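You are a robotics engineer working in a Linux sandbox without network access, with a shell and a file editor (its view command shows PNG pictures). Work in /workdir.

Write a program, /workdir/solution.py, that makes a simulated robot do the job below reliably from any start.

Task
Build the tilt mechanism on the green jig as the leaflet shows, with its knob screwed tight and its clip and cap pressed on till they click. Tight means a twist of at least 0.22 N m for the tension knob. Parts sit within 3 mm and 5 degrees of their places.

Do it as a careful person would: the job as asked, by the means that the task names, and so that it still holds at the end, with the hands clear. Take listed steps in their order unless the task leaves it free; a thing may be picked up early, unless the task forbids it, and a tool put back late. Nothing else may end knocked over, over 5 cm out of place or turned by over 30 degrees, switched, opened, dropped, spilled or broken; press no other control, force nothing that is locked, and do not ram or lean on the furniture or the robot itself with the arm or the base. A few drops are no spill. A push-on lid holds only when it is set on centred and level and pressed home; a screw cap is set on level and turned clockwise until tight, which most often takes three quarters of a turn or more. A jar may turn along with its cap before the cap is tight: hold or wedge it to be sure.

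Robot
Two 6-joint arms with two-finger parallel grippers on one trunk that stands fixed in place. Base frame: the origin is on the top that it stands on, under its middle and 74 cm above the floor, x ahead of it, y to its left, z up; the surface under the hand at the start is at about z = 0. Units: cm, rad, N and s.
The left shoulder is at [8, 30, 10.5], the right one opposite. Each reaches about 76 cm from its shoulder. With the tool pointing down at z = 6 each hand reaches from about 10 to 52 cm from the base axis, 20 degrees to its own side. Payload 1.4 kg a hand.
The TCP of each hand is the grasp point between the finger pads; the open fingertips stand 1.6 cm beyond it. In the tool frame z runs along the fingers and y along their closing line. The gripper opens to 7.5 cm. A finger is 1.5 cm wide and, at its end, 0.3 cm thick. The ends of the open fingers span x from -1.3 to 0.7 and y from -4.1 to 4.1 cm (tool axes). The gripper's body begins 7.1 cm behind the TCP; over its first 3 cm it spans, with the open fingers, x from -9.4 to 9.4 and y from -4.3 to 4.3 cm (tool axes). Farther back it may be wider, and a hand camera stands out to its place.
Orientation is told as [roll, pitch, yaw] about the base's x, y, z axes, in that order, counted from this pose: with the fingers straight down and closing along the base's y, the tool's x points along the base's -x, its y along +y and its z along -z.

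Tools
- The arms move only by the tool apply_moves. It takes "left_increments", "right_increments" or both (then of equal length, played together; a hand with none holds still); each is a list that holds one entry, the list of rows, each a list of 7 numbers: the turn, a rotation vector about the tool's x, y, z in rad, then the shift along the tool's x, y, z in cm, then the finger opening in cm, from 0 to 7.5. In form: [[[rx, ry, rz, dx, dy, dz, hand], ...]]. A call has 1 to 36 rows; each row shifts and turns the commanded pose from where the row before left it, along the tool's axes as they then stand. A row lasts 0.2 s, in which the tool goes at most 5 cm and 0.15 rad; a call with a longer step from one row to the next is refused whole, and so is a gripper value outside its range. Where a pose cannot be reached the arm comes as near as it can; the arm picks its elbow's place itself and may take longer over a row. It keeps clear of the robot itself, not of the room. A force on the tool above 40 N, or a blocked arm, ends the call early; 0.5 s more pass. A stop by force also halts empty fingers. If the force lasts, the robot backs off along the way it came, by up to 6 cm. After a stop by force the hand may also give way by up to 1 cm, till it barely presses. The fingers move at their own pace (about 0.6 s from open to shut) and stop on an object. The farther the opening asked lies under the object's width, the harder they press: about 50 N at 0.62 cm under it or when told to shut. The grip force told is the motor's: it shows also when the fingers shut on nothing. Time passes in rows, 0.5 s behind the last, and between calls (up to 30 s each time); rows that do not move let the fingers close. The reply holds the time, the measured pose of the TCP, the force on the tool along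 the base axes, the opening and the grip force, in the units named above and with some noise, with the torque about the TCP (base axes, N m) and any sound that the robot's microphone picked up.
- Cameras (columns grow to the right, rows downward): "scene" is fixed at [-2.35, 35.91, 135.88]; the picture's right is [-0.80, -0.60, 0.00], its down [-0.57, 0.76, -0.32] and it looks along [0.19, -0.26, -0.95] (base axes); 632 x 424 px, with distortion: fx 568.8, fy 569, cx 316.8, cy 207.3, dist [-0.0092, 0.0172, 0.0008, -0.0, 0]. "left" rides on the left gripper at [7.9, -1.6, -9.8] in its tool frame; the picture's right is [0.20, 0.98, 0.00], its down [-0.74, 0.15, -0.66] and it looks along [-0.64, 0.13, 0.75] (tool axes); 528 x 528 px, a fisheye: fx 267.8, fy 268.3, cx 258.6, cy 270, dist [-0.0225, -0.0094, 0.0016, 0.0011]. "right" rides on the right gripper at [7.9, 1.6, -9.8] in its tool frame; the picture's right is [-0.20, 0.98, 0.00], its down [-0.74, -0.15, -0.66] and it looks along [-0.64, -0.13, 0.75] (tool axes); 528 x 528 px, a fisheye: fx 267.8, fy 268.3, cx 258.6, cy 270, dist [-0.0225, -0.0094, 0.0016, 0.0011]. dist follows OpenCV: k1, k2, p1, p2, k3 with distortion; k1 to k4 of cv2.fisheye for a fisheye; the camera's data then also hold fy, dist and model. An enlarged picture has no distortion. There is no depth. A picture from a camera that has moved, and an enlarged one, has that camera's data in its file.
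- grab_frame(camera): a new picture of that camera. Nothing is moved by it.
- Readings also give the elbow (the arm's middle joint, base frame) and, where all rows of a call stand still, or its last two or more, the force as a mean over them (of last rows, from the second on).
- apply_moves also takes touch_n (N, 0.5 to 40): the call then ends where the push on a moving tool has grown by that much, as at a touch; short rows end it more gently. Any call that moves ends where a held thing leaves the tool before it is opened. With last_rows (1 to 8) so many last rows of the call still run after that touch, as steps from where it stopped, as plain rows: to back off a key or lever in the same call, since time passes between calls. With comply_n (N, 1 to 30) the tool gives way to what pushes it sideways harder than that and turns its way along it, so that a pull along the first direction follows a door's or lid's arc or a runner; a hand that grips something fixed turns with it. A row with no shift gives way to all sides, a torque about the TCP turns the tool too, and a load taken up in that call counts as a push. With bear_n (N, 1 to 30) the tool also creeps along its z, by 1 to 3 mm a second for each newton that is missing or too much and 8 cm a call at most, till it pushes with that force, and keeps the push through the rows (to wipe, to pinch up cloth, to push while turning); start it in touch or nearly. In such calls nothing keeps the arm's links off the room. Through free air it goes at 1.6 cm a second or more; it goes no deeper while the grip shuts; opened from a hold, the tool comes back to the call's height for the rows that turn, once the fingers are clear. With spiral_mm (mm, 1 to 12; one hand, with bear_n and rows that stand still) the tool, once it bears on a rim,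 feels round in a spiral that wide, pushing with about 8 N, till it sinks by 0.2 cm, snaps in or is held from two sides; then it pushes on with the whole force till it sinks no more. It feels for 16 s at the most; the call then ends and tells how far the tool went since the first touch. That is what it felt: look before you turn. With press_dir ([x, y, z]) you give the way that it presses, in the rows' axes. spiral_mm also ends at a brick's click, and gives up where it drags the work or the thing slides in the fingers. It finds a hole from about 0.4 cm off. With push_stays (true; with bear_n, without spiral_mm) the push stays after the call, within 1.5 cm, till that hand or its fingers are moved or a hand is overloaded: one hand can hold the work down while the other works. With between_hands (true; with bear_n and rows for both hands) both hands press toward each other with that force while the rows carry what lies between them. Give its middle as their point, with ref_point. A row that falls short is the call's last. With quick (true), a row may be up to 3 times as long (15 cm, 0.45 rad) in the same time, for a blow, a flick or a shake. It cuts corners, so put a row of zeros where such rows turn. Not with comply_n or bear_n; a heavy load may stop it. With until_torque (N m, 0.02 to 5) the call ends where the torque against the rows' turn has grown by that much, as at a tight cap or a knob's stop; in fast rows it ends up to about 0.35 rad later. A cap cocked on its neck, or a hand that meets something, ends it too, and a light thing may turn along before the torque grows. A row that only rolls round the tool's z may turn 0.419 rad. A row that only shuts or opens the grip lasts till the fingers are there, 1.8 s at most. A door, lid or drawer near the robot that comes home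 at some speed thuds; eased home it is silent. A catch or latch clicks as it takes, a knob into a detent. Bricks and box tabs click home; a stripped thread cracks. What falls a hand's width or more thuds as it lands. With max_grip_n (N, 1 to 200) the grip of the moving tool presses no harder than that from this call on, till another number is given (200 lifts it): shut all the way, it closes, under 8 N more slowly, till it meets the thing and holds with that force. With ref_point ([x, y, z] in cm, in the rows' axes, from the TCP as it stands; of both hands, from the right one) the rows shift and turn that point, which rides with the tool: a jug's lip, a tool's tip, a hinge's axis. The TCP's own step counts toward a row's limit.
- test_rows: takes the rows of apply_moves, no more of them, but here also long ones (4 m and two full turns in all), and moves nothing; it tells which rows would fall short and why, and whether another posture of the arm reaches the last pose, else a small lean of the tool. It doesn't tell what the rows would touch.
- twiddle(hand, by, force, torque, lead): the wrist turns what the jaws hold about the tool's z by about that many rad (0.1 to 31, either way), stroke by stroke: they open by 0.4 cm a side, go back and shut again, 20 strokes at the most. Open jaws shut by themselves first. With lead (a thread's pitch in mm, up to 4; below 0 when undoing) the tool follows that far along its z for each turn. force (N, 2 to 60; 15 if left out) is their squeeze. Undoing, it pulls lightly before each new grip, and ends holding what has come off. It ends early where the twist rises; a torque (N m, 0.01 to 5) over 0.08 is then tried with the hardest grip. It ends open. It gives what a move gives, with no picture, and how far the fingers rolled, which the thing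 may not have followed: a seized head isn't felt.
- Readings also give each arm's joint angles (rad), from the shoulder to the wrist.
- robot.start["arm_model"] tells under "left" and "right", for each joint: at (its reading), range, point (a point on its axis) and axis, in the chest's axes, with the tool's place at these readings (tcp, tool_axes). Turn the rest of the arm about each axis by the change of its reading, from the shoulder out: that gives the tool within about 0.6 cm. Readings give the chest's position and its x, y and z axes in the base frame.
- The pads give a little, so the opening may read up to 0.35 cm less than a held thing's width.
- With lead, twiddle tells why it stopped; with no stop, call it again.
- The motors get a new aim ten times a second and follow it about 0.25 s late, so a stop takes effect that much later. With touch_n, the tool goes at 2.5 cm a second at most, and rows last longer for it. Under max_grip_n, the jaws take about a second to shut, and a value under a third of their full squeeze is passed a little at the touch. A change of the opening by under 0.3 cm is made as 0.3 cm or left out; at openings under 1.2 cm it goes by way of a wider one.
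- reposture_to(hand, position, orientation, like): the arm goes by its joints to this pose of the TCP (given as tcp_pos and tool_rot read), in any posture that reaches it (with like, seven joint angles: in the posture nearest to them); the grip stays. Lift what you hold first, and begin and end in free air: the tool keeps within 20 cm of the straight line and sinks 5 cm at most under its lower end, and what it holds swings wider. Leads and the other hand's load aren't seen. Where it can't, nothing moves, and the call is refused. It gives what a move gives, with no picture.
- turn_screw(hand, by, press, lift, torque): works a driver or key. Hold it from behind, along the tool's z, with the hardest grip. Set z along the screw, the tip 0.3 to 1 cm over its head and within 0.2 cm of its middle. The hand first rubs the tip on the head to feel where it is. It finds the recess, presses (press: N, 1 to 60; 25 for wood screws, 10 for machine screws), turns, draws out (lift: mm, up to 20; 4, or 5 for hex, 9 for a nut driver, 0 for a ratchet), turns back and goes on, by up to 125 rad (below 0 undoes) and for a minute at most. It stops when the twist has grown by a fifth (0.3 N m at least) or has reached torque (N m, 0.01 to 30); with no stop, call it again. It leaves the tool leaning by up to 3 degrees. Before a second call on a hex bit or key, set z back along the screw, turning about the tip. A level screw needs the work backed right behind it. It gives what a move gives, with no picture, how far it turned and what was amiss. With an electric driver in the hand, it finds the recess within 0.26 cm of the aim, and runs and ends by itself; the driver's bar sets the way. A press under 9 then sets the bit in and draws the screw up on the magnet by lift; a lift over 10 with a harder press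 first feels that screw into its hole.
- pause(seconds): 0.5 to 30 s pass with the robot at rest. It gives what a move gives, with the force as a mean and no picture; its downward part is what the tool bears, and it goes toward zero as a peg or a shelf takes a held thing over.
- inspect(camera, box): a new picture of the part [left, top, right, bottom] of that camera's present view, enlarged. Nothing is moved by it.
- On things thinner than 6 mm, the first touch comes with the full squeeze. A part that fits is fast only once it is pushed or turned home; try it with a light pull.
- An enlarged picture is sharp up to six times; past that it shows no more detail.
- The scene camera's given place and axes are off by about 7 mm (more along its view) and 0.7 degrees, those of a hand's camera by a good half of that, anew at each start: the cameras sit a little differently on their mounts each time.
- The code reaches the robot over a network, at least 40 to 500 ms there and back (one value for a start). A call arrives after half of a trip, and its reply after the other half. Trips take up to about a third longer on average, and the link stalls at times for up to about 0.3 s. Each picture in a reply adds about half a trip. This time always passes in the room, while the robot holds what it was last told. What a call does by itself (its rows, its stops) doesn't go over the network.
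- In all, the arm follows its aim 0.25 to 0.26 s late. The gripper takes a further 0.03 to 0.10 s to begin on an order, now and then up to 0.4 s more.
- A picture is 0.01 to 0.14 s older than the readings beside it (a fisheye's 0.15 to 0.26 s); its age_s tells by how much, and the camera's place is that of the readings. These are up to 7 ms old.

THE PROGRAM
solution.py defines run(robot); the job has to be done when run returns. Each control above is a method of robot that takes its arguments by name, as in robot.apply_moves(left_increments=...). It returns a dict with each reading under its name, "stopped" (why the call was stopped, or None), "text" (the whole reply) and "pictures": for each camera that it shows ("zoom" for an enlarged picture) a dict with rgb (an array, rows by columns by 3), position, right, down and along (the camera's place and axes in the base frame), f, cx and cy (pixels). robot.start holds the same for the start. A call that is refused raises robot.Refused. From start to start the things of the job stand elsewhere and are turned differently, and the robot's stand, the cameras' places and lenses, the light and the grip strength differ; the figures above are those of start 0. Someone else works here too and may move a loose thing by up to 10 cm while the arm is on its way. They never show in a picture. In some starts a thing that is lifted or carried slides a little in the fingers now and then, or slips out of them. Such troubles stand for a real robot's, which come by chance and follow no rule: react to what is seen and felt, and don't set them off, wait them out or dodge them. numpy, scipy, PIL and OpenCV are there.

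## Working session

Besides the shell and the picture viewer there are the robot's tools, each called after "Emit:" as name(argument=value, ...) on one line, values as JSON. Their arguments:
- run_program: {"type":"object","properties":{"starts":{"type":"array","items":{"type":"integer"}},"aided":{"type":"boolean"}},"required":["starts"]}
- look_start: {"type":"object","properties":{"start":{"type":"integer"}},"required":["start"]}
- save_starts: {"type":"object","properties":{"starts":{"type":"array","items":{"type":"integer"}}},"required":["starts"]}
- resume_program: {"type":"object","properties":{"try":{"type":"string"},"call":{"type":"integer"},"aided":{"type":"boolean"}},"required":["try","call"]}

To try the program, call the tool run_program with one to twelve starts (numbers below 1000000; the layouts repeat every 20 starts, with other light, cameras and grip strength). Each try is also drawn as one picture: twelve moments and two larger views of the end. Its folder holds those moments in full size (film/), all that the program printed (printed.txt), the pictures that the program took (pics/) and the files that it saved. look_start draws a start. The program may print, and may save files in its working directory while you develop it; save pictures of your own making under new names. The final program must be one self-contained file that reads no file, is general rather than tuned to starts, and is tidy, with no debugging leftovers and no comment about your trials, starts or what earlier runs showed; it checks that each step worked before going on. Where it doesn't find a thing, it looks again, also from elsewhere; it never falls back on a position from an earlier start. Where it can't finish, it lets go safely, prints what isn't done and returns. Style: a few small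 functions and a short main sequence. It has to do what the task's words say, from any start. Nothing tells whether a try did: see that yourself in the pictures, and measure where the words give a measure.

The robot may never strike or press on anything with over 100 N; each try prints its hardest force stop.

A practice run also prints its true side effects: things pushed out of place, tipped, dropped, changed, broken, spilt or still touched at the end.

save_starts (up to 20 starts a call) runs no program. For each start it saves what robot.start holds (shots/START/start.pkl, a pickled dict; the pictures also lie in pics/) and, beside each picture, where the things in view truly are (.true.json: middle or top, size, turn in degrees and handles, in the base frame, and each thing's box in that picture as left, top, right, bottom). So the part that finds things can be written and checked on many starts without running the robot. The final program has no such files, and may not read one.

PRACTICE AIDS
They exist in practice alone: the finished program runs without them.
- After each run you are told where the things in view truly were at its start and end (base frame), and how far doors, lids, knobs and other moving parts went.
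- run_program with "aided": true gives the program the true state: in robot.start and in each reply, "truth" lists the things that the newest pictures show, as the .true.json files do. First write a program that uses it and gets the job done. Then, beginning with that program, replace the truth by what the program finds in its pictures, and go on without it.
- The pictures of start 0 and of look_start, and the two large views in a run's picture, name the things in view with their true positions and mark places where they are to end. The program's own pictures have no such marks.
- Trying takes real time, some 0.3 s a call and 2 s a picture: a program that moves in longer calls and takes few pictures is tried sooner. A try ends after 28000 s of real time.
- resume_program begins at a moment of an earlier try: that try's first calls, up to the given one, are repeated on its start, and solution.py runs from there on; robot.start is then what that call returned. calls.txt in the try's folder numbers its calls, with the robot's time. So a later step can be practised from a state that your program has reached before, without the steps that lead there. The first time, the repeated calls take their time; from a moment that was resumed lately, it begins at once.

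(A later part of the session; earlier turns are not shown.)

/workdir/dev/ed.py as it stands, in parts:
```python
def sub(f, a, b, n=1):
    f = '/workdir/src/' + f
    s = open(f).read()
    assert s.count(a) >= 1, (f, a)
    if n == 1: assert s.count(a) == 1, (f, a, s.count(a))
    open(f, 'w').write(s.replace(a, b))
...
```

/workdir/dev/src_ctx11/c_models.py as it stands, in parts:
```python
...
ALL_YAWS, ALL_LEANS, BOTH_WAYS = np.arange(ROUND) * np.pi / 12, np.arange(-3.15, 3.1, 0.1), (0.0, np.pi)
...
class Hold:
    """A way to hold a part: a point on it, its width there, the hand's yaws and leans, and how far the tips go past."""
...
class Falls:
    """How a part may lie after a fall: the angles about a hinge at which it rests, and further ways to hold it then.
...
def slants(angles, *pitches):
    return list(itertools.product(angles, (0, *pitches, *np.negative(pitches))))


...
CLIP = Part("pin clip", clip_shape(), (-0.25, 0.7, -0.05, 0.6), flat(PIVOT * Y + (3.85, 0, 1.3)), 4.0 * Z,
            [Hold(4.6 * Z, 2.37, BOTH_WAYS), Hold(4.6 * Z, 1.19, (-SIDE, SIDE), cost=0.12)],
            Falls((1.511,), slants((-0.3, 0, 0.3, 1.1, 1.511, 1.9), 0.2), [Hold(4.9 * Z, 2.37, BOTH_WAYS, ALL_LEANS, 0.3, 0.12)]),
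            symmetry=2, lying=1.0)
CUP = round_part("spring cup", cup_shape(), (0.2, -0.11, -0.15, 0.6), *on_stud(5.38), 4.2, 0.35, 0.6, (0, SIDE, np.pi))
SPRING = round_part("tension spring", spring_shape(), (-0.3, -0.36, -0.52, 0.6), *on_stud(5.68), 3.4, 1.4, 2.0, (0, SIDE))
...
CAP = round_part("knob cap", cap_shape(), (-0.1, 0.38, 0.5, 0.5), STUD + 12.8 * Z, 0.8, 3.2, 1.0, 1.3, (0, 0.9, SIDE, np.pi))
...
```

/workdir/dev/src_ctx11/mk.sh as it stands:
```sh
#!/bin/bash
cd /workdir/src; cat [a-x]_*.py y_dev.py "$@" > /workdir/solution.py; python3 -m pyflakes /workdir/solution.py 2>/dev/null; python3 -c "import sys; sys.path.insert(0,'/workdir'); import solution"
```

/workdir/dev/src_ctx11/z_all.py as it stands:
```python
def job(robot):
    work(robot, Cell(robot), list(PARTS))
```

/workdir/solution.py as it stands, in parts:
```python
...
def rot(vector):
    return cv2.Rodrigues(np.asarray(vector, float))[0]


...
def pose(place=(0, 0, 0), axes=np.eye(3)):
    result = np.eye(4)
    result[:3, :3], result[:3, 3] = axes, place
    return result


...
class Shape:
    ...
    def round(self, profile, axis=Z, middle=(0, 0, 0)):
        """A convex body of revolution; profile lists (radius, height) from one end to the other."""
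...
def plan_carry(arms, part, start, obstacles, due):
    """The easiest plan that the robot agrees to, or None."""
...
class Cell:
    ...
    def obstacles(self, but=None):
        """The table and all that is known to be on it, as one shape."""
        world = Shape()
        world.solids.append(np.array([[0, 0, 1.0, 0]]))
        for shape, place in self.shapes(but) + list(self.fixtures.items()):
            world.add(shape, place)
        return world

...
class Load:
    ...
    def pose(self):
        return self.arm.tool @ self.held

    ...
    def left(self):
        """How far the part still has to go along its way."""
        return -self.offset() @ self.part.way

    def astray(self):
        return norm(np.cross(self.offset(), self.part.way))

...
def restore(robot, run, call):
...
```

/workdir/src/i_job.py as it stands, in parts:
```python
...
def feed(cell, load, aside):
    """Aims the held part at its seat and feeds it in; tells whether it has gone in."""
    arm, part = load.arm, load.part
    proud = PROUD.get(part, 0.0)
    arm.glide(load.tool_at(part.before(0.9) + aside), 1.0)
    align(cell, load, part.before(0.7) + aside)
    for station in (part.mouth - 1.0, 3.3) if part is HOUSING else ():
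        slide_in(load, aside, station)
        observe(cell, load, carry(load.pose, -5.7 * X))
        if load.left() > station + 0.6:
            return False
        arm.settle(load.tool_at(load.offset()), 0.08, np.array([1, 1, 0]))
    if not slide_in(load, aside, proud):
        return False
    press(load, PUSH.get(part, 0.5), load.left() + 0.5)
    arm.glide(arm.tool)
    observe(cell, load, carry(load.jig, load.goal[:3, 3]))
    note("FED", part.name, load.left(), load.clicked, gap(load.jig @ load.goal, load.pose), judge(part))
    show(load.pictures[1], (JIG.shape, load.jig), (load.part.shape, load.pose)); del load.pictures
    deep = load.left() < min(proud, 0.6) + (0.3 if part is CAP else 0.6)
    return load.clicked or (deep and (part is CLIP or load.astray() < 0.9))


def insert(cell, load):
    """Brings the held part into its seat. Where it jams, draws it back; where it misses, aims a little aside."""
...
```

```bash
cd /workdir/src; PYTHONPATH=/workdir/dev python3 - <<'E'
from ed import *
sub('i_job.py','''    deep = load.left() < min(proud, 0.6) + (0.3 if part is CAP else 0.6)
    return load.clicked or (deep and (part is CLIP or load.astray() < 0.9))
''','''    deep = load.left() < min(proud, 0.6) + (0.3 if part is CAP else 0.6)
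    return load.clicked or (deep and load.astray() < (1.6 if part is CLIP else 0.9))
''')
sub('c_models.py','''            Falls((1.511,), slants((-0.3, 0, 0.3, 1.1, 1.511, 1.9), 0.2), [Hold(4.9 * Z, 2.37, BOTH_WAYS, ALL_LEANS, 0.3, 0.12)]),
''','''            Falls((1.511,), slants((-0.3, 0, 0.3, 1.1, 1.511, 1.9), 0.2),
                  [Hold(z * Z, 2.37, BOTH_WAYS, ALL_LEANS, 0.3, cost) for z, cost in ((4.9, 0.12), (3.0, 1.3), (1.2, 1.4))]),
''')
E
./mk.sh z_all.py; cat /workdir/dev/t9.py; cat > /workdir/dev/t10.py <<'E'
import sys,glob,pickle,time; sys.path.insert(0,'/workdir'); sys.path.insert(0,'/workdir/dev')
from solution import *
import solution
class Rb:
    def test_rows(s,**k): return dict(text="ok")
def load(run,call):
    rb=Rb(); st=restore(rb,run,call); return st[0]
if __name__=='__main__':
    cell=load('034_start195',431); cell.places.pop(CLIP)
    for x in (8.4,9.3,7.0):
      for y in (0,-3,4,8):
        place=pose((x,y,1.3),rot(Y*1.71))
        t=time.time(); p=plan_carry(cell.arms,CLIP,place,cell.obstacles(CLIP),True)
        print(x,y,p and (round(p.cost,1),p.arm.name,p.hold.point,p.seats,p.goal[:3,3]),round(time.time()-t,1))
E
cd /tmp && python3 /workdir/dev/t10.py
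```

```text
import sys; sys.path.insert(0,'/workdir'); sys.path.insert(0,'/workdir/dev')
import solution; from solution import *; from t2 import fake
solution.note=lambda *a: None
part=getattr(solution,sys.argv[1]); cell=fake(5)
for p in PARTS[:PARTS.index(part)]: cell.places[p]=p.seat
for p in PARTS[PARTS.index(part):]: cell.places.pop(p)
for yaw in map(float,sys.argv[2:]):
  print('yaw',yaw)
  for x in (14,17,20,24):
    row=''
    for y in range(10,46,4):
        T=cell.base@flat((x,y,0),yaw)@pose(part.middle*(-1,-1,0))
        if clearance([T],[(part.shape,np.eye(4))],cell.obstacles(part))[0]<0: row+='    .  '; continue
        p=plan_carry(cell.arms,part,T,cell.obstacles(part),True)
        row+='  XXXXX' if p is None else f' {p.cost:4.1f}{p.arm.name[0]}{"*" if p.hold in part.falls.holds else " "}'
    print(x,row,flush=True)
8.4 0 (np.float64(22.8), 'left', array([0. , 0. , 1.2]), False, array([-15.97,  18.03,   0.33])) 7.8
8.4 -3 (np.float64(15.2), 'right', array([0., 0., 3.]), False, array([-19.97,  14.03,   0.33])) 11.2
8.4 4 None 1.4
8.4 8 (np.float64(20.9), 'left', array([0. , 0. , 1.2]), False, array([-19.97,  14.03,   0.33])) 10.3
9.3 0 None 1.3
9.3 -3 (np.float64(19.0), 'right', array([0. , 0. , 1.2]), False, array([-19.97,  14.03,   0.33])) 9.1
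9.3 4 None 1.3
9.3 8 None 1.3
7.0 0 (np.float64(31.3), 'left', array([0., 0., 3.]), False, array([-15.97,  14.03,   0.33])) 8.6
7.0 -3 (np.float64(15.8), 'right', array([0., 0., 3.]), False, array([-19.97,  14.03,   0.33])) 11.7
7.0 4 None 1.3
7.0 8 (np.float64(28.3), 'left', array([0. , 0. , 1.2]), False, array([-19.97,  14.03,   0.33])) 10.3
```

Emit:
run_program(starts=[220,221,222,223,224,225,226,227,228,229])

```text
start 220: the program ran to its end; ended at 1263 s after 845 calls; force stops 0; side effects: none; picture: runs/035_start220/film.png
truly, at the start (base frame, cm): rubber stop middle [30.2, 16.3, 0.7], turned -146.0 degrees; height lever middle [27.5, 36.7, 0.7], turned -161.0 degrees; rocker housing middle [49.9, 32.4, 2.6], turned 78.0 degrees; pivot pin middle [34.2, -20.2, 2.6], turned -101.0 degrees; spring cup middle [21.8, -9.9, 0.6], turned -140.0 degrees; tension spring middle [9.6, -15.9, 2.0], turned -120.0 degrees; thrust disc middle [27.1, -36.6, 0.5], turned -142.0 degrees; pin clip middle [33.4, -24.9, 3.8], turned -101.0 degrees; tension knob middle [47.5, -23.8, 1.5], turned 35.0 degrees; knob cap middle [22.3, -1.3, 0.9], turned 166.0 degrees; pin rest middle [33.9, -22.6, 1.4], turned -101.0 degrees; mounting plate middle [41.4, -2.0, 6.6], turned -90.0 degrees; stock box middle [69.9, 45.0, 4.5], turned -87.0 degrees; stock box middle [68.9, -48.0, 5.0], turned -92.0 degrees; tilt mechanism leaflet middle [65.0, -2.6, 13.3], turned -92.0 degrees
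truly, at the end (base frame, cm): height lever middle [36.0, 2.0, 2.0], turned -90.0 degrees; rocker housing middle [41.4, -1.9, 5.4], turned -90.0 degrees; pivot pin middle [41.6, -2.5, 3.9], turned -90.0 degrees; spring cup middle [41.5, -8.2, 6.0], turned -125.0 degrees; tension spring middle [41.5, -8.1, 7.7], turned -136.0 degrees; thrust disc middle [41.5, -8.3, 10.1], turned -54.0 degrees; pin clip middle [45.3, -2.5, 4.1], turned -88.0 degrees; tension knob middle [41.5, -8.2, 12.1], turned 61.0 degrees; knob cap middle [41.5, -8.2, 13.7], turned 150.0 degrees; pin rest middle [33.9, -22.6, 1.4], turned -101.0 degrees

start 221: the program ran to its end; ended at 1085 s after 848 calls; force stops 0; side effects: none; picture: runs/035_start221/film.png
truly, at the start (base frame, cm): rubber stop middle [22.2, 30.6, 0.7], turned 83.0 degrees; height lever middle [46.3, 47.8, 0.7], turned -12.0 degrees; rocker housing middle [39.7, 30.4, 2.6], turned -6.0 degrees; pivot pin middle [33.0, -13.9, 2.6], turned -113.0 degrees; spring cup middle [20.6, 4.0, 0.6], turned -25.0 degrees; tension spring middle [50.9, -10.3, 2.0], turned -3.0 degrees; thrust disc middle [43.4, -8.0, 0.5], turned -2.0 degrees; pin clip middle [31.2, -18.4, 3.8], turned -113.0 degrees; tension knob middle [55.6, -17.5, 1.5], turned 64.0 degrees; knob cap middle [27.1, 15.0, 0.9], turned 81.0 degrees; pin rest middle [32.2, -16.2, 1.4], turned -113.0 degrees; mounting plate middle [41.4, 8.0, 6.6], turned -90.0 degrees; stock box middle [68.9, -38.0, 5.0], turned -92.0 degrees; tilt mechanism leaflet middle [66.7, 10.1, 13.3], turned -91.0 degrees; stock box middle [69.9, 55.0, 4.5], turned -87.0 degrees
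truly, at the end (base frame, cm): height lever middle [36.1, 12.0, 2.0], turned -90.0 degrees; rocker housing middle [41.5, 8.0, 5.4], turned -90.0 degrees; pivot pin middle [41.6, 7.4, 3.9], turned -90.0 degrees; spring cup middle [41.4, 1.7, 6.0], turned -11.0 degrees; tension spring middle [41.4, 1.7, 7.7], turned -4.0 degrees; thrust disc middle [41.5, 1.8, 10.1], turned 13.0 degrees; pin clip middle [45.3, 7.4, 4.1], turned -91.0 degrees; tension knob middle [41.5, 1.7, 12.1], turned 60.0 degrees; knob cap middle [41.5, 1.7, 13.7], turned 67.0 degrees

start 222: the program ran to its end; ended at 1039 s after 838 calls; force stops 0; side effects: none; picture: runs/035_start222/film.png
truly, at the start (base frame, cm): rubber stop middle [41.9, 25.4, 0.7], turned 79.0 degrees; height lever middle [37.0, 49.8, 0.7], turned 147.0 degrees; rocker housing middle [33.2, 32.7, 2.6], turned 7.0 degrees; pivot pin middle [25.0, -1.7, 2.6], turned -102.0 degrees; spring cup middle [47.9, -9.5, 0.6], turned 15.0 degrees; tension spring middle [38.2, -15.2, 2.0], turned 67.0 degrees; thrust disc middle [56.1, -19.6, 0.5], turned -110.0 degrees; pin clip middle [24.1, -6.4, 3.8], turned -102.0 degrees; tension knob middle [40.7, -28.7, 1.5], turned 121.0 degrees; knob cap middle [55.7, 40.1, 0.9], turned 6.0 degrees; mounting plate middle [41.4, 8.0, 6.6], turned -90.0 degrees; stock box middle [68.9, -38.0, 5.0], turned -92.0 degrees; pin rest middle [24.6, -4.1, 1.4], turned -102.0 degrees; tilt mechanism leaflet middle [63.6, 6.0, 13.3], turned -87.0 degrees; stock box middle [69.9, 55.0, 4.5], turned -87.0 degrees
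truly, at the end (base frame, cm): height lever middle [36.0, 11.9, 2.0], turned -90.0 degrees; rocker housing middle [41.4, 8.0, 5.4], turned -90.0 degrees; pivot pin middle [41.6, 7.4, 3.9], turned -90.0 degrees; spring cup middle [41.5, 1.8, 6.0], turned 31.0 degrees; tension spring middle [41.4, 1.9, 7.7], turned 98.0 degrees; thrust disc middle [41.5, 1.8, 10.1], turned -110.0 degrees; pin clip middle [45.3, 7.4, 4.1], turned -90.0 degrees; tension knob middle [41.5, 1.7, 12.1], turned 154.0 degrees; knob cap middle [41.5, 1.7, 13.7], turned -55.0 degrees

start 223: the program ran to its end; ended at 1143 s after 844 calls; force stops 0; side effects: none; picture: runs/035_start223/film.png
truly, at the start (base frame, cm): rubber stop middle [28.4, 2.9, 0.7], turned -34.0 degrees; height lever middle [30.0, 39.6, 0.7], turned 51.0 degrees; rocker housing middle [49.0, 31.4, 2.6], turned 63.0 degrees; pivot pin middle [36.7, -9.7, 2.6], turned -111.0 degrees; spring cup middle [17.9, -9.7, 0.6], turned -97.0 degrees; tension spring middle [52.4, -10.0, 2.0], turned 134.0 degrees; thrust disc middle [30.1, -22.6, 0.5], turned -167.0 degrees; pin clip middle [35.2, -14.3, 3.8], turned -111.0 degrees; tension knob middle [20.6, 6.1, 1.5], turned 1.0 degrees; knob cap middle [30.7, 24.0, 0.9], turned 63.0 degrees; pin rest middle [36.0, -12.0, 1.4], turned -111.0 degrees; mounting plate middle [41.4, 8.0, 6.6], turned -90.0 degrees; stock box middle [68.9, -38.0, 5.0], turned -92.0 degrees; tilt mechanism leaflet middle [66.8, 8.0, 13.3], turned -90.0 degrees; stock box middle [69.9, 55.0, 4.5], turned -87.0 degrees
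truly, at the end (base frame, cm): height lever middle [35.9, 12.0, 2.0], turned -90.0 degrees; rocker housing middle [41.4, 8.1, 5.4], turned -90.0 degrees; pivot pin middle [41.6, 7.4, 3.9], turned -90.0 degrees; spring cup middle [41.4, 1.7, 6.0], turned -67.0 degrees; tension spring middle [41.5, 1.8, 7.7], turned 148.0 degrees; thrust disc middle [41.4, 1.8, 10.1], turned -122.0 degrees; pin clip middle [45.2, 7.4, 4.1], turned -93.0 degrees; tension knob middle [41.4, 1.7, 12.1], turned -72.0 degrees; knob cap middle [41.4, 1.7, 13.7], turned 4.0 degrees

start 224: the program ran to its end; ended at 928 s after 795 calls; force stops 0; side effects: none; picture: runs/035_start224/film.png
truly, at the start (base frame, cm): rubber stop middle [51.5, 12.7, 0.7], turned 0.0 degrees; height lever middle [30.2, 36.5, 0.7], turned -77.0 degrees; rocker housing middle [32.1, 19.7, 2.6], turned 32.0 degrees; pivot pin middle [41.3, -22.5, 2.6], turned -103.0 degrees; spring cup middle [26.7, -32.5, 0.6], turned 111.0 degrees; tension spring middle [42.5, -44.1, 2.0], turned -52.0 degrees; thrust disc middle [52.7, -26.6, 0.5], turned -162.0 degrees; pin clip middle [40.3, -27.3, 3.8], turned -103.0 degrees; tension knob middle [25.0, -6.0, 1.5], turned -87.0 degrees; knob cap middle [47.2, 17.5, 0.9], turned -38.0 degrees; pin rest middle [40.8, -24.9, 1.4], turned -103.0 degrees; mounting plate middle [41.4, -2.0, 6.6], turned -90.0 degrees; stock box middle [69.9, 45.0, 4.5], turned -87.0 degrees; stock box middle [68.9, -48.0, 5.0], turned -92.0 degrees; tilt mechanism leaflet middle [66.8, -2.0, 13.3], turned -90.0 degrees
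truly, at the end (base frame, cm): height lever middle [36.0, 1.9, 2.0], turned -90.0 degrees; rocker housing middle [41.4, -2.0, 5.4], turned -90.0 degrees; pivot pin middle [41.5, -2.5, 3.9], turned -90.0 degrees; spring cup middle [41.5, -8.3, 6.0], turned -174.0 degrees; tension spring middle [41.4, -8.3, 7.7], turned -9.0 degrees; thrust disc middle [41.5, -8.3, 10.1], turned -149.0 degrees; pin clip middle [45.3, -2.6, 4.1], turned -86.0 degrees; tension knob middle [41.4, -8.3, 12.1], turned -122.0 degrees; knob cap middle [41.4, -8.3, 13.7], turned -84.0 degrees; pin rest middle [40.9, -25.2, 1.4], turned -103.0 degrees
Trying again: the pin clip is no longer under the hand.

start 225: the program ran to its end; ended at 964 s after 806 calls; force stops 0; side effects: none; picture: runs/035_start225/film.png
truly, at the start (base frame, cm): rubber stop middle [29.2, 19.1, 0.7], turned -41.0 degrees; height lever middle [41.5, 44.1, 0.7], turned -74.0 degrees; rocker housing middle [21.9, 26.5, 2.6], turned 86.0 degrees; pivot pin middle [39.4, -3.9, 2.6], turned -91.0 degrees; spring cup middle [48.3, -10.1, 0.6], turned 8.0 degrees; tension spring middle [27.7, -8.0, 2.0], turned -85.0 degrees; thrust disc middle [28.2, -30.7, 0.5], turned 8.0 degrees; pin clip middle [39.4, -8.7, 3.8], turned -91.0 degrees; tension knob middle [21.9, -2.1, 1.5], turned 91.0 degrees; knob cap middle [43.1, 32.3, 0.9], turned -33.0 degrees; mounting plate middle [41.4, 13.0, 6.6], turned -90.0 degrees; tilt mechanism leaflet middle [63.6, 26.1, 13.3], turned -86.0 degrees; pin rest middle [39.5, -6.3, 1.4], turned -91.0 degrees; stock box middle [68.9, -33.0, 5.0], turned -92.0 degrees; stock box middle [69.9, 60.0, 4.5], turned -87.0 degrees
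truly, at the end (base frame, cm): height lever middle [36.0, 17.0, 2.0], turned -90.0 degrees; rocker housing middle [41.4, 13.1, 5.4], turned -90.0 degrees; pivot pin middle [41.5, 12.4, 3.9], turned -90.0 degrees; spring cup middle [41.5, 6.8, 6.0], turned 38.0 degrees; tension spring middle [41.4, 6.9, 7.7], turned -70.0 degrees; thrust disc middle [41.5, 6.7, 10.1], turned 84.0 degrees; pin clip middle [45.3, 12.4, 4.1], turned -91.0 degrees; tension knob middle [41.5, 6.7, 12.1], turned 106.0 degrees; knob cap middle [41.5, 6.7, 13.7], turned -77.0 degrees

start 226: the program ran to its end; ended at 1117 s after 876 calls; force stops 0; side effects: none; picture: runs/035_start226/film.png
truly, at the start (base frame, cm): rubber stop middle [22.2, 9.6, 0.7], turned 127.0 degrees; height lever middle [52.6, 48.8, 0.7], turned -148.0 degrees; rocker housing middle [44.7, 32.3, 2.6], turned 164.0 degrees; pivot pin middle [34.5, -10.1, 2.6], turned -76.0 degrees; spring cup middle [15.0, -2.2, 0.6], turned -149.0 degrees; tension spring middle [43.0, -23.4, 2.0], turned 15.0 degrees; thrust disc middle [24.8, -31.0, 0.5], turned -169.0 degrees; pin clip middle [35.8, -14.8, 3.8], turned -76.0 degrees; tension knob middle [42.2, -33.3, 1.5], turned 119.0 degrees; knob cap middle [23.5, 24.5, 0.9], turned -125.0 degrees; pin rest middle [35.2, -12.4, 1.4], turned -76.0 degrees; mounting plate middle [41.4, 8.0, 6.6], turned -90.0 degrees; stock box middle [68.9, -38.0, 5.0], turned -92.0 degrees; tilt mechanism leaflet middle [66.2, 5.8, 13.3], turned -91.0 degrees; stock box middle [69.9, 55.0, 4.5], turned -87.0 degrees
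truly, at the end (base frame, cm): height lever middle [35.8, 11.9, 2.0], turned -90.0 degrees; rocker housing middle [41.3, 8.1, 5.4], turned -90.0 degrees; pivot pin middle [41.5, 7.4, 3.9], turned -90.0 degrees; spring cup middle [41.3, 1.7, 6.0], turned -120.0 degrees; tension spring middle [41.4, 1.7, 7.7], turned 49.0 degrees; thrust disc middle [41.4, 1.7, 10.1], turned -93.0 degrees; pin clip middle [45.2, 7.4, 4.1], turned -89.0 degrees; tension knob middle [41.3, 1.7, 12.1], turned 154.0 degrees; knob cap middle [41.3, 1.7, 13.7], turned -155.0 degrees

start 227: the program ran to its end; ended at 1239 s after 853 calls; force stops 0; side effects: none; picture: runs/035_start227/film.png
truly, at the start (base frame, cm): rubber stop middle [24.9, 17.1, 0.7], turned 97.0 degrees; height lever middle [32.2, 27.4, 0.7], turned 171.0 degrees; rocker housing middle [43.5, 25.8, 2.6], turned -107.0 degrees; pivot pin middle [39.6, -19.9, 2.6], turned -77.0 degrees; spring cup middle [23.6, -28.8, 0.6], turned 15.0 degrees; tension spring middle [50.0, -19.8, 2.0], turned -150.0 degrees; thrust disc middle [32.4, -38.0, 0.5], turned 1.0 degrees; pin clip middle [40.8, -24.6, 3.8], turned -77.0 degrees; tension knob middle [23.1, 1.1, 1.5], turned 161.0 degrees; knob cap middle [16.5, 28.2, 0.9], turned 89.0 degrees; pin rest middle [40.3, -22.3, 1.4], turned -77.0 degrees; mounting plate middle [41.4, -2.0, 6.6], turned -90.0 degrees; stock box middle [69.9, 45.0, 4.5], turned -87.0 degrees; stock box middle [68.9, -48.0, 5.0], turned -92.0 degrees; tilt mechanism leaflet middle [66.8, -2.0, 13.3], turned -90.0 degrees
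truly, at the end (base frame, cm): height lever middle [35.9, 2.0, 2.0], turned -90.0 degrees; rocker housing middle [41.5, -1.9, 5.4], turned -91.0 degrees; pivot pin middle [41.5, -2.5, 3.9], turned -90.0 degrees; spring cup middle [41.4, -8.2, 6.0], turned 90.0 degrees; tension spring middle [41.5, -8.3, 7.7], turned -136.0 degrees; thrust disc middle [41.4, -8.2, 10.1], turned 44.0 degrees; pin clip middle [45.2, -2.5, 4.1], turned -86.0 degrees; tension knob middle [41.4, -8.2, 12.1], turned 151.0 degrees; knob cap middle [41.4, -8.2, 13.7], turned -115.0 degrees; pin rest middle [40.4, -22.3, 1.4], turned -77.0 degrees

start 228: the program ran to its end; ended at 1270 s after 908 calls; force stops 0; side effects: none; picture: runs/035_start228/film.png
truly, at the start (base frame, cm): rubber stop middle [31.5, 45.5, 0.7], turned 108.0 degrees; height lever middle [48.4, 39.8, 0.7], turned 151.0 degrees; rocker housing middle [20.9, 11.5, 2.6], turned 123.0 degrees; pivot pin middle [27.9, -3.6, 2.6], turned -84.0 degrees; spring cup middle [15.3, -11.7, 0.6], turned 29.0 degrees; tension spring middle [46.8, -13.2, 2.0], turned 16.0 degrees; thrust disc middle [24.0, -17.8, 0.5], turned -147.0 degrees; pin clip middle [28.6, -8.4, 3.8], turned -84.0 degrees; tension knob middle [39.1, -13.7, 1.5], turned -106.0 degrees; knob cap middle [53.2, 23.9, 0.9], turned 95.0 degrees; mounting plate middle [41.4, 13.0, 6.6], turned -90.0 degrees; pin rest middle [28.3, -6.0, 1.4], turned -84.0 degrees; stock box middle [68.9, -33.0, 5.0], turned -92.0 degrees; tilt mechanism leaflet middle [66.8, 13.0, 13.3], turned -90.0 degrees; stock box middle [69.9, 60.0, 4.5], turned -87.0 degrees
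truly, at the end (base frame, cm): height lever middle [36.0, 16.9, 2.0], turned -90.0 degrees; rocker housing middle [41.5, 13.1, 5.4], turned -90.0 degrees; pivot pin middle [41.6, 12.5, 3.9], turned -90.0 degrees; spring cup middle [41.5, 6.7, 6.0], turned 58.0 degrees; tension spring middle [41.5, 6.7, 7.7], turned 31.0 degrees; thrust disc middle [41.5, 6.8, 10.1], turned -100.0 degrees; pin clip middle [45.3, 12.4, 4.1], turned -91.0 degrees; tension knob middle [41.5, 6.7, 12.1], turned -116.0 degrees; knob cap middle [41.5, 6.7, 13.7], turned 83.0 degrees
Trying again: the height lever is no longer under the hand.
Trying again: the rocker housing has slipped out of the fingers.

start 229: the program ran to its end; ended at 1391 s after 1028 calls; force stops 0; side effects: none; picture: runs/035_start229/film.png
truly, at the start (base frame, cm): rubber stop middle [36.2, -2.4, 0.7], turned -17.0 degrees; height lever middle [40.5, 52.8, 0.7], turned 143.0 degrees; rocker housing middle [40.1, 31.4, 2.6], turned -5.0 degrees; pivot pin middle [27.1, -2.1, 2.6], turned -118.0 degrees; spring cup middle [20.5, 16.6, 0.6], turned 121.0 degrees; tension spring middle [27.4, -23.9, 2.0], turned 164.0 degrees; thrust disc middle [41.9, -14.5, 0.5], turned 124.0 degrees; pin clip middle [25.0, -6.4, 3.8], turned -118.0 degrees; tension knob middle [50.9, -19.7, 1.5], turned 88.0 degrees; knob cap middle [18.4, 35.2, 0.9], turned 106.0 degrees; mounting plate middle [41.4, 13.0, 6.6], turned -90.0 degrees; tilt mechanism leaflet middle [65.0, 18.3, 13.3], turned -92.0 degrees; stock box middle [68.9, -33.0, 5.0], turned -92.0 degrees; pin rest middle [26.1, -4.3, 1.4], turned -118.0 degrees; stock box middle [69.9, 60.0, 4.5], turned -87.0 degrees
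truly, at the end (base frame, cm): height lever middle [36.1, 17.0, 2.0], turned -91.0 degrees; rocker housing middle [41.4, 13.1, 5.4], turned -91.0 degrees; pivot pin middle [41.5, 12.5, 3.9], turned -90.0 degrees; spring cup middle [41.3, 6.8, 6.0], turned 90.0 degrees; tension spring middle [41.4, 6.8, 7.7], turned -166.0 degrees; thrust disc middle [41.3, 6.8, 10.1], turned 153.0 degrees; pin clip middle [45.2, 12.5, 4.1], turned -91.0 degrees; tension knob middle [41.4, 6.8, 12.1], turned 107.0 degrees; knob cap middle [41.4, 6.8, 13.7], turned -30.0 degrees
```

```bash
cd /workdir/runs; for s in 224 227 223; do echo == $s; sed -n '/CHECKPOINT pin clip held/,/CHECKPOINT spring cup$/p' 035_start$s/notes.txt | cut -c1-170 | tail -24; done; grep -h 'heard' 035_start*/notes.txt | sed 's/.*heard/heard/' | sort | uniq -c; for d in 035*; do echo $d $(grep twist $d/notes.txt | tail -1 | cut -c1-100); done;  grep -h 'CHECKPOINT pin clip held' 035_start22[347]/notes.txt
```

```text
== 224
 421    push 4.61 lag 0.08 off [-0.45 -0.56 -0.47 -0.09 0.06 4.61] [1.60 1.50 1.90] 2.34
 422    push 4.22 lag -0.11 off [-0.09 -0.57 -0.17 -0.07 0.06 4.22] [4.30 4.50 1.30] 2.34
 423    push 4.24 lag 0.11 off [0.28 -0.42 -0.10 0.13 -0.05 4.24] [-1.40 0.20 0.00] 2.34
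 424    push 4.01 lag 0.10 off [0.03 -0.19 -0.06 0.10 0.00 4.02] [-4.90 -3.40 -1.60] 2.34
 425    push 3.66 lag 0.20 off [-0.07 -0.07 0.01 0.06 -0.05 3.66] [0.90 0.60 1.30] 2.34
 426    push 3.09 lag -0.02 off [-0.12 -0.02 0.10 0.05 -0.04 3.09] [-2.20 -2.60 -1.90] 2.34
 427    push 2.57 lag -0.04 off [-0.12 -0.01 0.09 0.06 -0.05 2.57] [3.70 3.80 2.20] 2.34
 428    push 2.13 lag 0.02 off [-0.12 -0.01 0.09 0.07 -0.07 2.13] [4.60 4.00 1.40] 2.34
 429    push 1.66 lag 0.04 off [-0.12 -0.01 -0.02 0.10 -0.07 1.66] [4.20 4.40 1.50] 2.34
 430    push 1.15 lag 0.03 off [-0.22 0.10 0.05 0.08 -0.07 1.15] [-3.50 -3.20 -1.70] 2.31
 430    press 0.00 1.65 lag 0.03 off [0.00 0.00 0.00 0.00 0.00 0.00] [-3.50 -3.20 -1.70] 2.31
 431    press 0.32 1.65 lag 0.01 off [0.10 -0.01 0.05 0.01 -0.02 -0.32] [3.70 3.70 -0.20] 2.31
 432    press 0.66 1.65 lag -0.03 off [0.10 -0.01 0.05 -0.00 -0.01 -0.66] [5.50 4.20 0.60] 2.31
 433    press 0.95 1.65 lag -0.02 off [0.30 -0.29 0.09 0.06 0.05 -0.95] [6.50 5.60 2.20] 2.31
 434    press 1.10 1.65 lag 0.13 off [0.25 -0.29 0.07 0.06 0.03 -1.10] [5.50 4.00 3.20] 2.31
 435    press 1.18 1.65 lag 0.35 off [0.29 -0.41 0.04 -0.00 0.05 -1.18] [4.30 3.20 6.60] 2.31
 436    press 1.26 1.65 lag 0.57 off [0.49 -0.58 0.14 -0.01 0.10 -1.26] [2.50 3.10 11.10] 2.31
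 437    press 1.34 1.65 lag 0.79 off [0.59 -0.70 0.25 -0.01 0.11 -1.34] [1.20 0.50 13.00] 2.31
 438    >> apply_moves heard: snap
 438    press 1.44 1.65 lag 0.99 off [0.49 -0.81 0.02 -0.02 0.02 -1.44] [0.10 1.70 15.20] 2.31
 442    jig 0.91 151.32 [0.15 0.05 -0.32 0.12 -0.20 -0.17]
 442    refit 0.90 39.70 [0.02 0.09 0.01 0.01 -0.00 0.01] slid 0.91 40.00 [0.06 3.84 -0.25 0.27 -0.01 -0.13] 
 442 FED pin clip -0.07 True [0.34 -0.94 0.39 0.23 -0.05 -0.07] 
 445 CHECKPOINT spring cup
== 227
 430    push 4.82 lag 0.13 off [0.15 0.23 -0.11 -0.04 -0.05 4.82] [-2.80 -1.20 -0.70] 2.33
 431    push 4.38 lag -0.10 off [-0.11 0.22 0.16 -0.14 0.04 4.38] [4.50 3.20 2.70] 2.33
 432    push 4.28 lag 0.00 off [-0.01 0.11 0.15 -0.04 0.10 4.29] [-0.80 -0.40 -0.20] 2.33
 433    push 4.26 lag 0.18 off [-0.06 0.05 0.07 0.07 0.01 4.26] [0.00 0.70 0.80] 2.33
 434    push 3.78 lag -0.10 off [0.04 0.05 0.12 0.00 -0.06 3.78] [6.40 4.60 1.70] 2.33
 435    push 3.19 lag -0.18 off [-0.06 0.05 0.07 0.01 -0.07 3.19] [4.40 3.70 1.80] 2.33
 436    push 2.82 lag -0.05 off [0.04 0.06 0.12 0.03 0.00 2.82] [4.90 3.20 2.30] 2.33
 437    push 2.26 lag -0.11 off [0.04 0.06 0.12 0.01 -0.04 2.26] [5.50 4.20 1.50] 2.33
 438    push 1.88 lag 0.01 off [0.04 -0.05 0.29 0.01 0.09 1.88] [2.90 2.00 1.90] 2.33
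 439    push 1.34 lag -0.03 off [0.09 0.06 0.20 -0.00 0.04 1.34] [4.30 4.10 1.30] 2.33
 439    press 0.00 1.84 lag -0.03 off [0.00 0.00 0.00 0.00 0.00 0.00] [4.30 4.10 1.30] 2.33
 440    press 0.42 1.84 lag -0.15 off [-0.05 -0.00 -0.14 0.04 -0.08 -0.42] [5.60 4.60 0.90] 2.33
 441    press 0.62 1.84 lag -0.05 off [-0.05 -0.00 -0.14 0.02 -0.10 -0.62] [4.20 4.20 1.30] 2.33
 442    press 0.95 1.84 lag -0.08 off [0.05 -0.17 -0.09 0.07 -0.04 -0.95] [6.70 5.20 0.90] 2.33
 443    press 1.20 1.84 lag -0.03 off [0.06 -0.22 -0.03 0.05 0.01 -1.20] [2.50 2.30 0.30] 2.33
 444    press 1.26 1.84 lag 0.21 off [0.06 -0.22 -0.03 -0.01 0.01 -1.26] [1.50 2.10 4.10] 2.33
 445    press 1.34 1.84 lag 0.43 off [0.16 -0.39 -0.04 0.02 -0.03 -1.34] [2.50 3.10 8.70] 2.33
 446    press 1.39 1.84 lag 0.68 off [0.32 -0.62 -0.08 0.07 -0.07 -1.39] [-6.50 -3.90 6.50] 2.33
 447    >> apply_moves heard: snap
 447    press 1.57 1.84 lag 0.80 off [0.17 -0.68 -0.04 -0.02 -0.08 -1.57] [-6.50 -3.70 11.80] 2.33
 451    jig 0.88 149.72 [0.20 0.09 -0.06 -0.01 -0.11 -0.14]
 451    refit 0.67 22.00 [0.03 0.24 -0.08 0.05 -0.01 -0.01] slid 0.95 39.00 [0.20 4.66 0.28 0.39 -0.04 -0.13] TAKEN
 451 FED pin clip -0.07 True [0.07 3.77 0.44 -0.14 -0.04 -0.07] 
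 454 CHECKPOINT spring cup
== 223
 448 align miss [-0.11 -0.93 0.37 -0.01 -0.04 -0.02] 
 448    push 4.71 lag 0.04 off [0.11 0.93 -0.37 -0.14 0.04 4.71] [1.50 -0.40 1.50] 2.29
 449    push 4.34 lag -0.13 off [-0.10 0.41 -0.20 -0.10 -0.02 4.34] [5.60 -2.70 1.40] 2.29
 450    push 4.21 lag -0.06 off [-0.10 0.29 -0.08 -0.03 0.02 4.21] [4.40 -3.30 2.30] 2.29
 451    push 3.98 lag -0.09 off [0.01 -0.05 -0.24 -0.04 0.02 3.98] [5.30 -2.00 0.60] 2.29
 452    push 3.51 lag -0.06 off [0.01 -0.16 -0.24 -0.06 -0.01 3.51] [3.50 -2.60 2.40] 2.29
 453    push 3.16 lag 0.08 off [-0.09 -0.39 -0.07 0.08 -0.01 3.16] [1.00 -1.80 1.60] 2.29
 454    push 2.65 lag 0.04 off [-0.09 -0.28 -0.08 0.00 0.05 2.65] [1.90 -1.30 1.30] 2.29
 455    push 2.26 lag 0.16 off [-0.14 -0.50 -0.10 0.09 0.01 2.26] [-0.50 0.10 2.20] 2.29
 456    push 1.87 lag 0.16 off [-0.09 -0.39 -0.19 -0.03 -0.03 1.87] [0.10 0.30 1.70] 2.29
 457    push 1.50 lag 0.18 off [-0.09 -0.39 -0.19 0.00 -0.02 1.50] [0.10 0.20 2.10] 2.29
 457    press 0.00 2.00 lag 0.18 off [0.00 0.00 0.00 0.00 0.00 0.00] [0.10 0.20 2.10] 2.29
 458    press 0.29 2.00 lag 0.19 off [-0.00 0.00 -0.00 -0.02 0.01 -0.29] [1.20 -1.00 0.90] 2.29
 459    press 0.59 2.00 lag 0.18 off [-0.00 -0.00 -0.00 -0.03 -0.03 -0.59] [0.40 0.90 2.00] 2.29
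 460    press 0.94 2.00 lag 0.13 off [0.00 0.06 -0.00 -0.03 0.01 -0.94] [-1.30 0.80 -0.30] 2.29
 461    press 1.21 2.00 lag 0.16 off [0.00 -0.11 0.00 0.02 -0.01 -1.21] [-0.90 0.00 1.70] 2.29
 462    press 1.40 2.00 lag 0.27 off [-0.00 -0.11 0.12 0.04 0.02 -1.40] [-1.00 0.10 4.20] 2.29
 463    press 1.49 2.00 lag 0.47 off [0.20 -0.40 0.13 0.04 0.06 -1.49] [0.90 -1.20 9.80] 2.29
 464    >> apply_moves heard: snap
 464    press 1.62 2.00 lag 0.64 off [0.24 -0.40 0.16 0.00 0.12 -1.62] [-1.30 0.30 12.50] 2.29
 468    jig 0.88 147.94 [0.13 -0.43 0.13 0.03 -0.08 -0.01]
 468    refit 0.85 34.00 [-0.04 0.23 0.06 0.01 0.00 -0.02] slid 0.77 38.50 [-0.28 0.76 0.58 0.36 0.05 0.17] 
 468 FED pin clip 0.04 True [-0.40 -1.31 0.19 0.10 -0.03 0.04] 
 471 CHECKPOINT spring cup
      2 heard: pop
     22 heard: snap
035_start220 773 twist [-0.10 -0.05 0.73] [0.47 -0.50 -4.36 0.23 0.12 -0.18] 4.56
035_start221 776 twist [0.11 0.16 0.71] [-0.74 0.68 -4.48 0.19 -0.09 -0.28] 4.78
035_start222 776 twist [-0.24 0.39 0.61] [-0.83 0.62 -3.71 0.14 -0.11 -0.30] 4.42
035_start223 796 twist [0.09 0.54 0.63] [0.26 0.28 -4.20 0.23 -0.04 -0.20] 4.43
035_start224 744 twist [0.15 -0.07 0.61] [0.70 -0.19 -3.76 -0.01 0.04 -0.28] 4.79
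035_start225 738 twist [0.35 -0.18 0.57] [-0.55 -0.44 -3.94 -0.02 -0.19 -0.19] 4.44
035_start226 808 twist [-0.02 -0.07 0.56] [0.97 0.50 -3.70 0.17 0.08 -0.05] 4.67
035_start227 746 twist [0.55 0.13 0.56] [0.33 -0.80 -4.40 0.21 0.01 -0.17] 4.44
035_start228 839 twist [0.09 -0.06 0.56] [1.43 0.35 -4.49 -0.16 0.38 -0.31] 4.42
035_start229 935 twist [-0.01 -0.07 0.60] [-0.12 0.76 -4.69 0.11 0.05 -0.14] 4.72
 439 CHECKPOINT pin clip held
 411 CHECKPOINT pin clip held
 419 CHECKPOINT pin clip held
```

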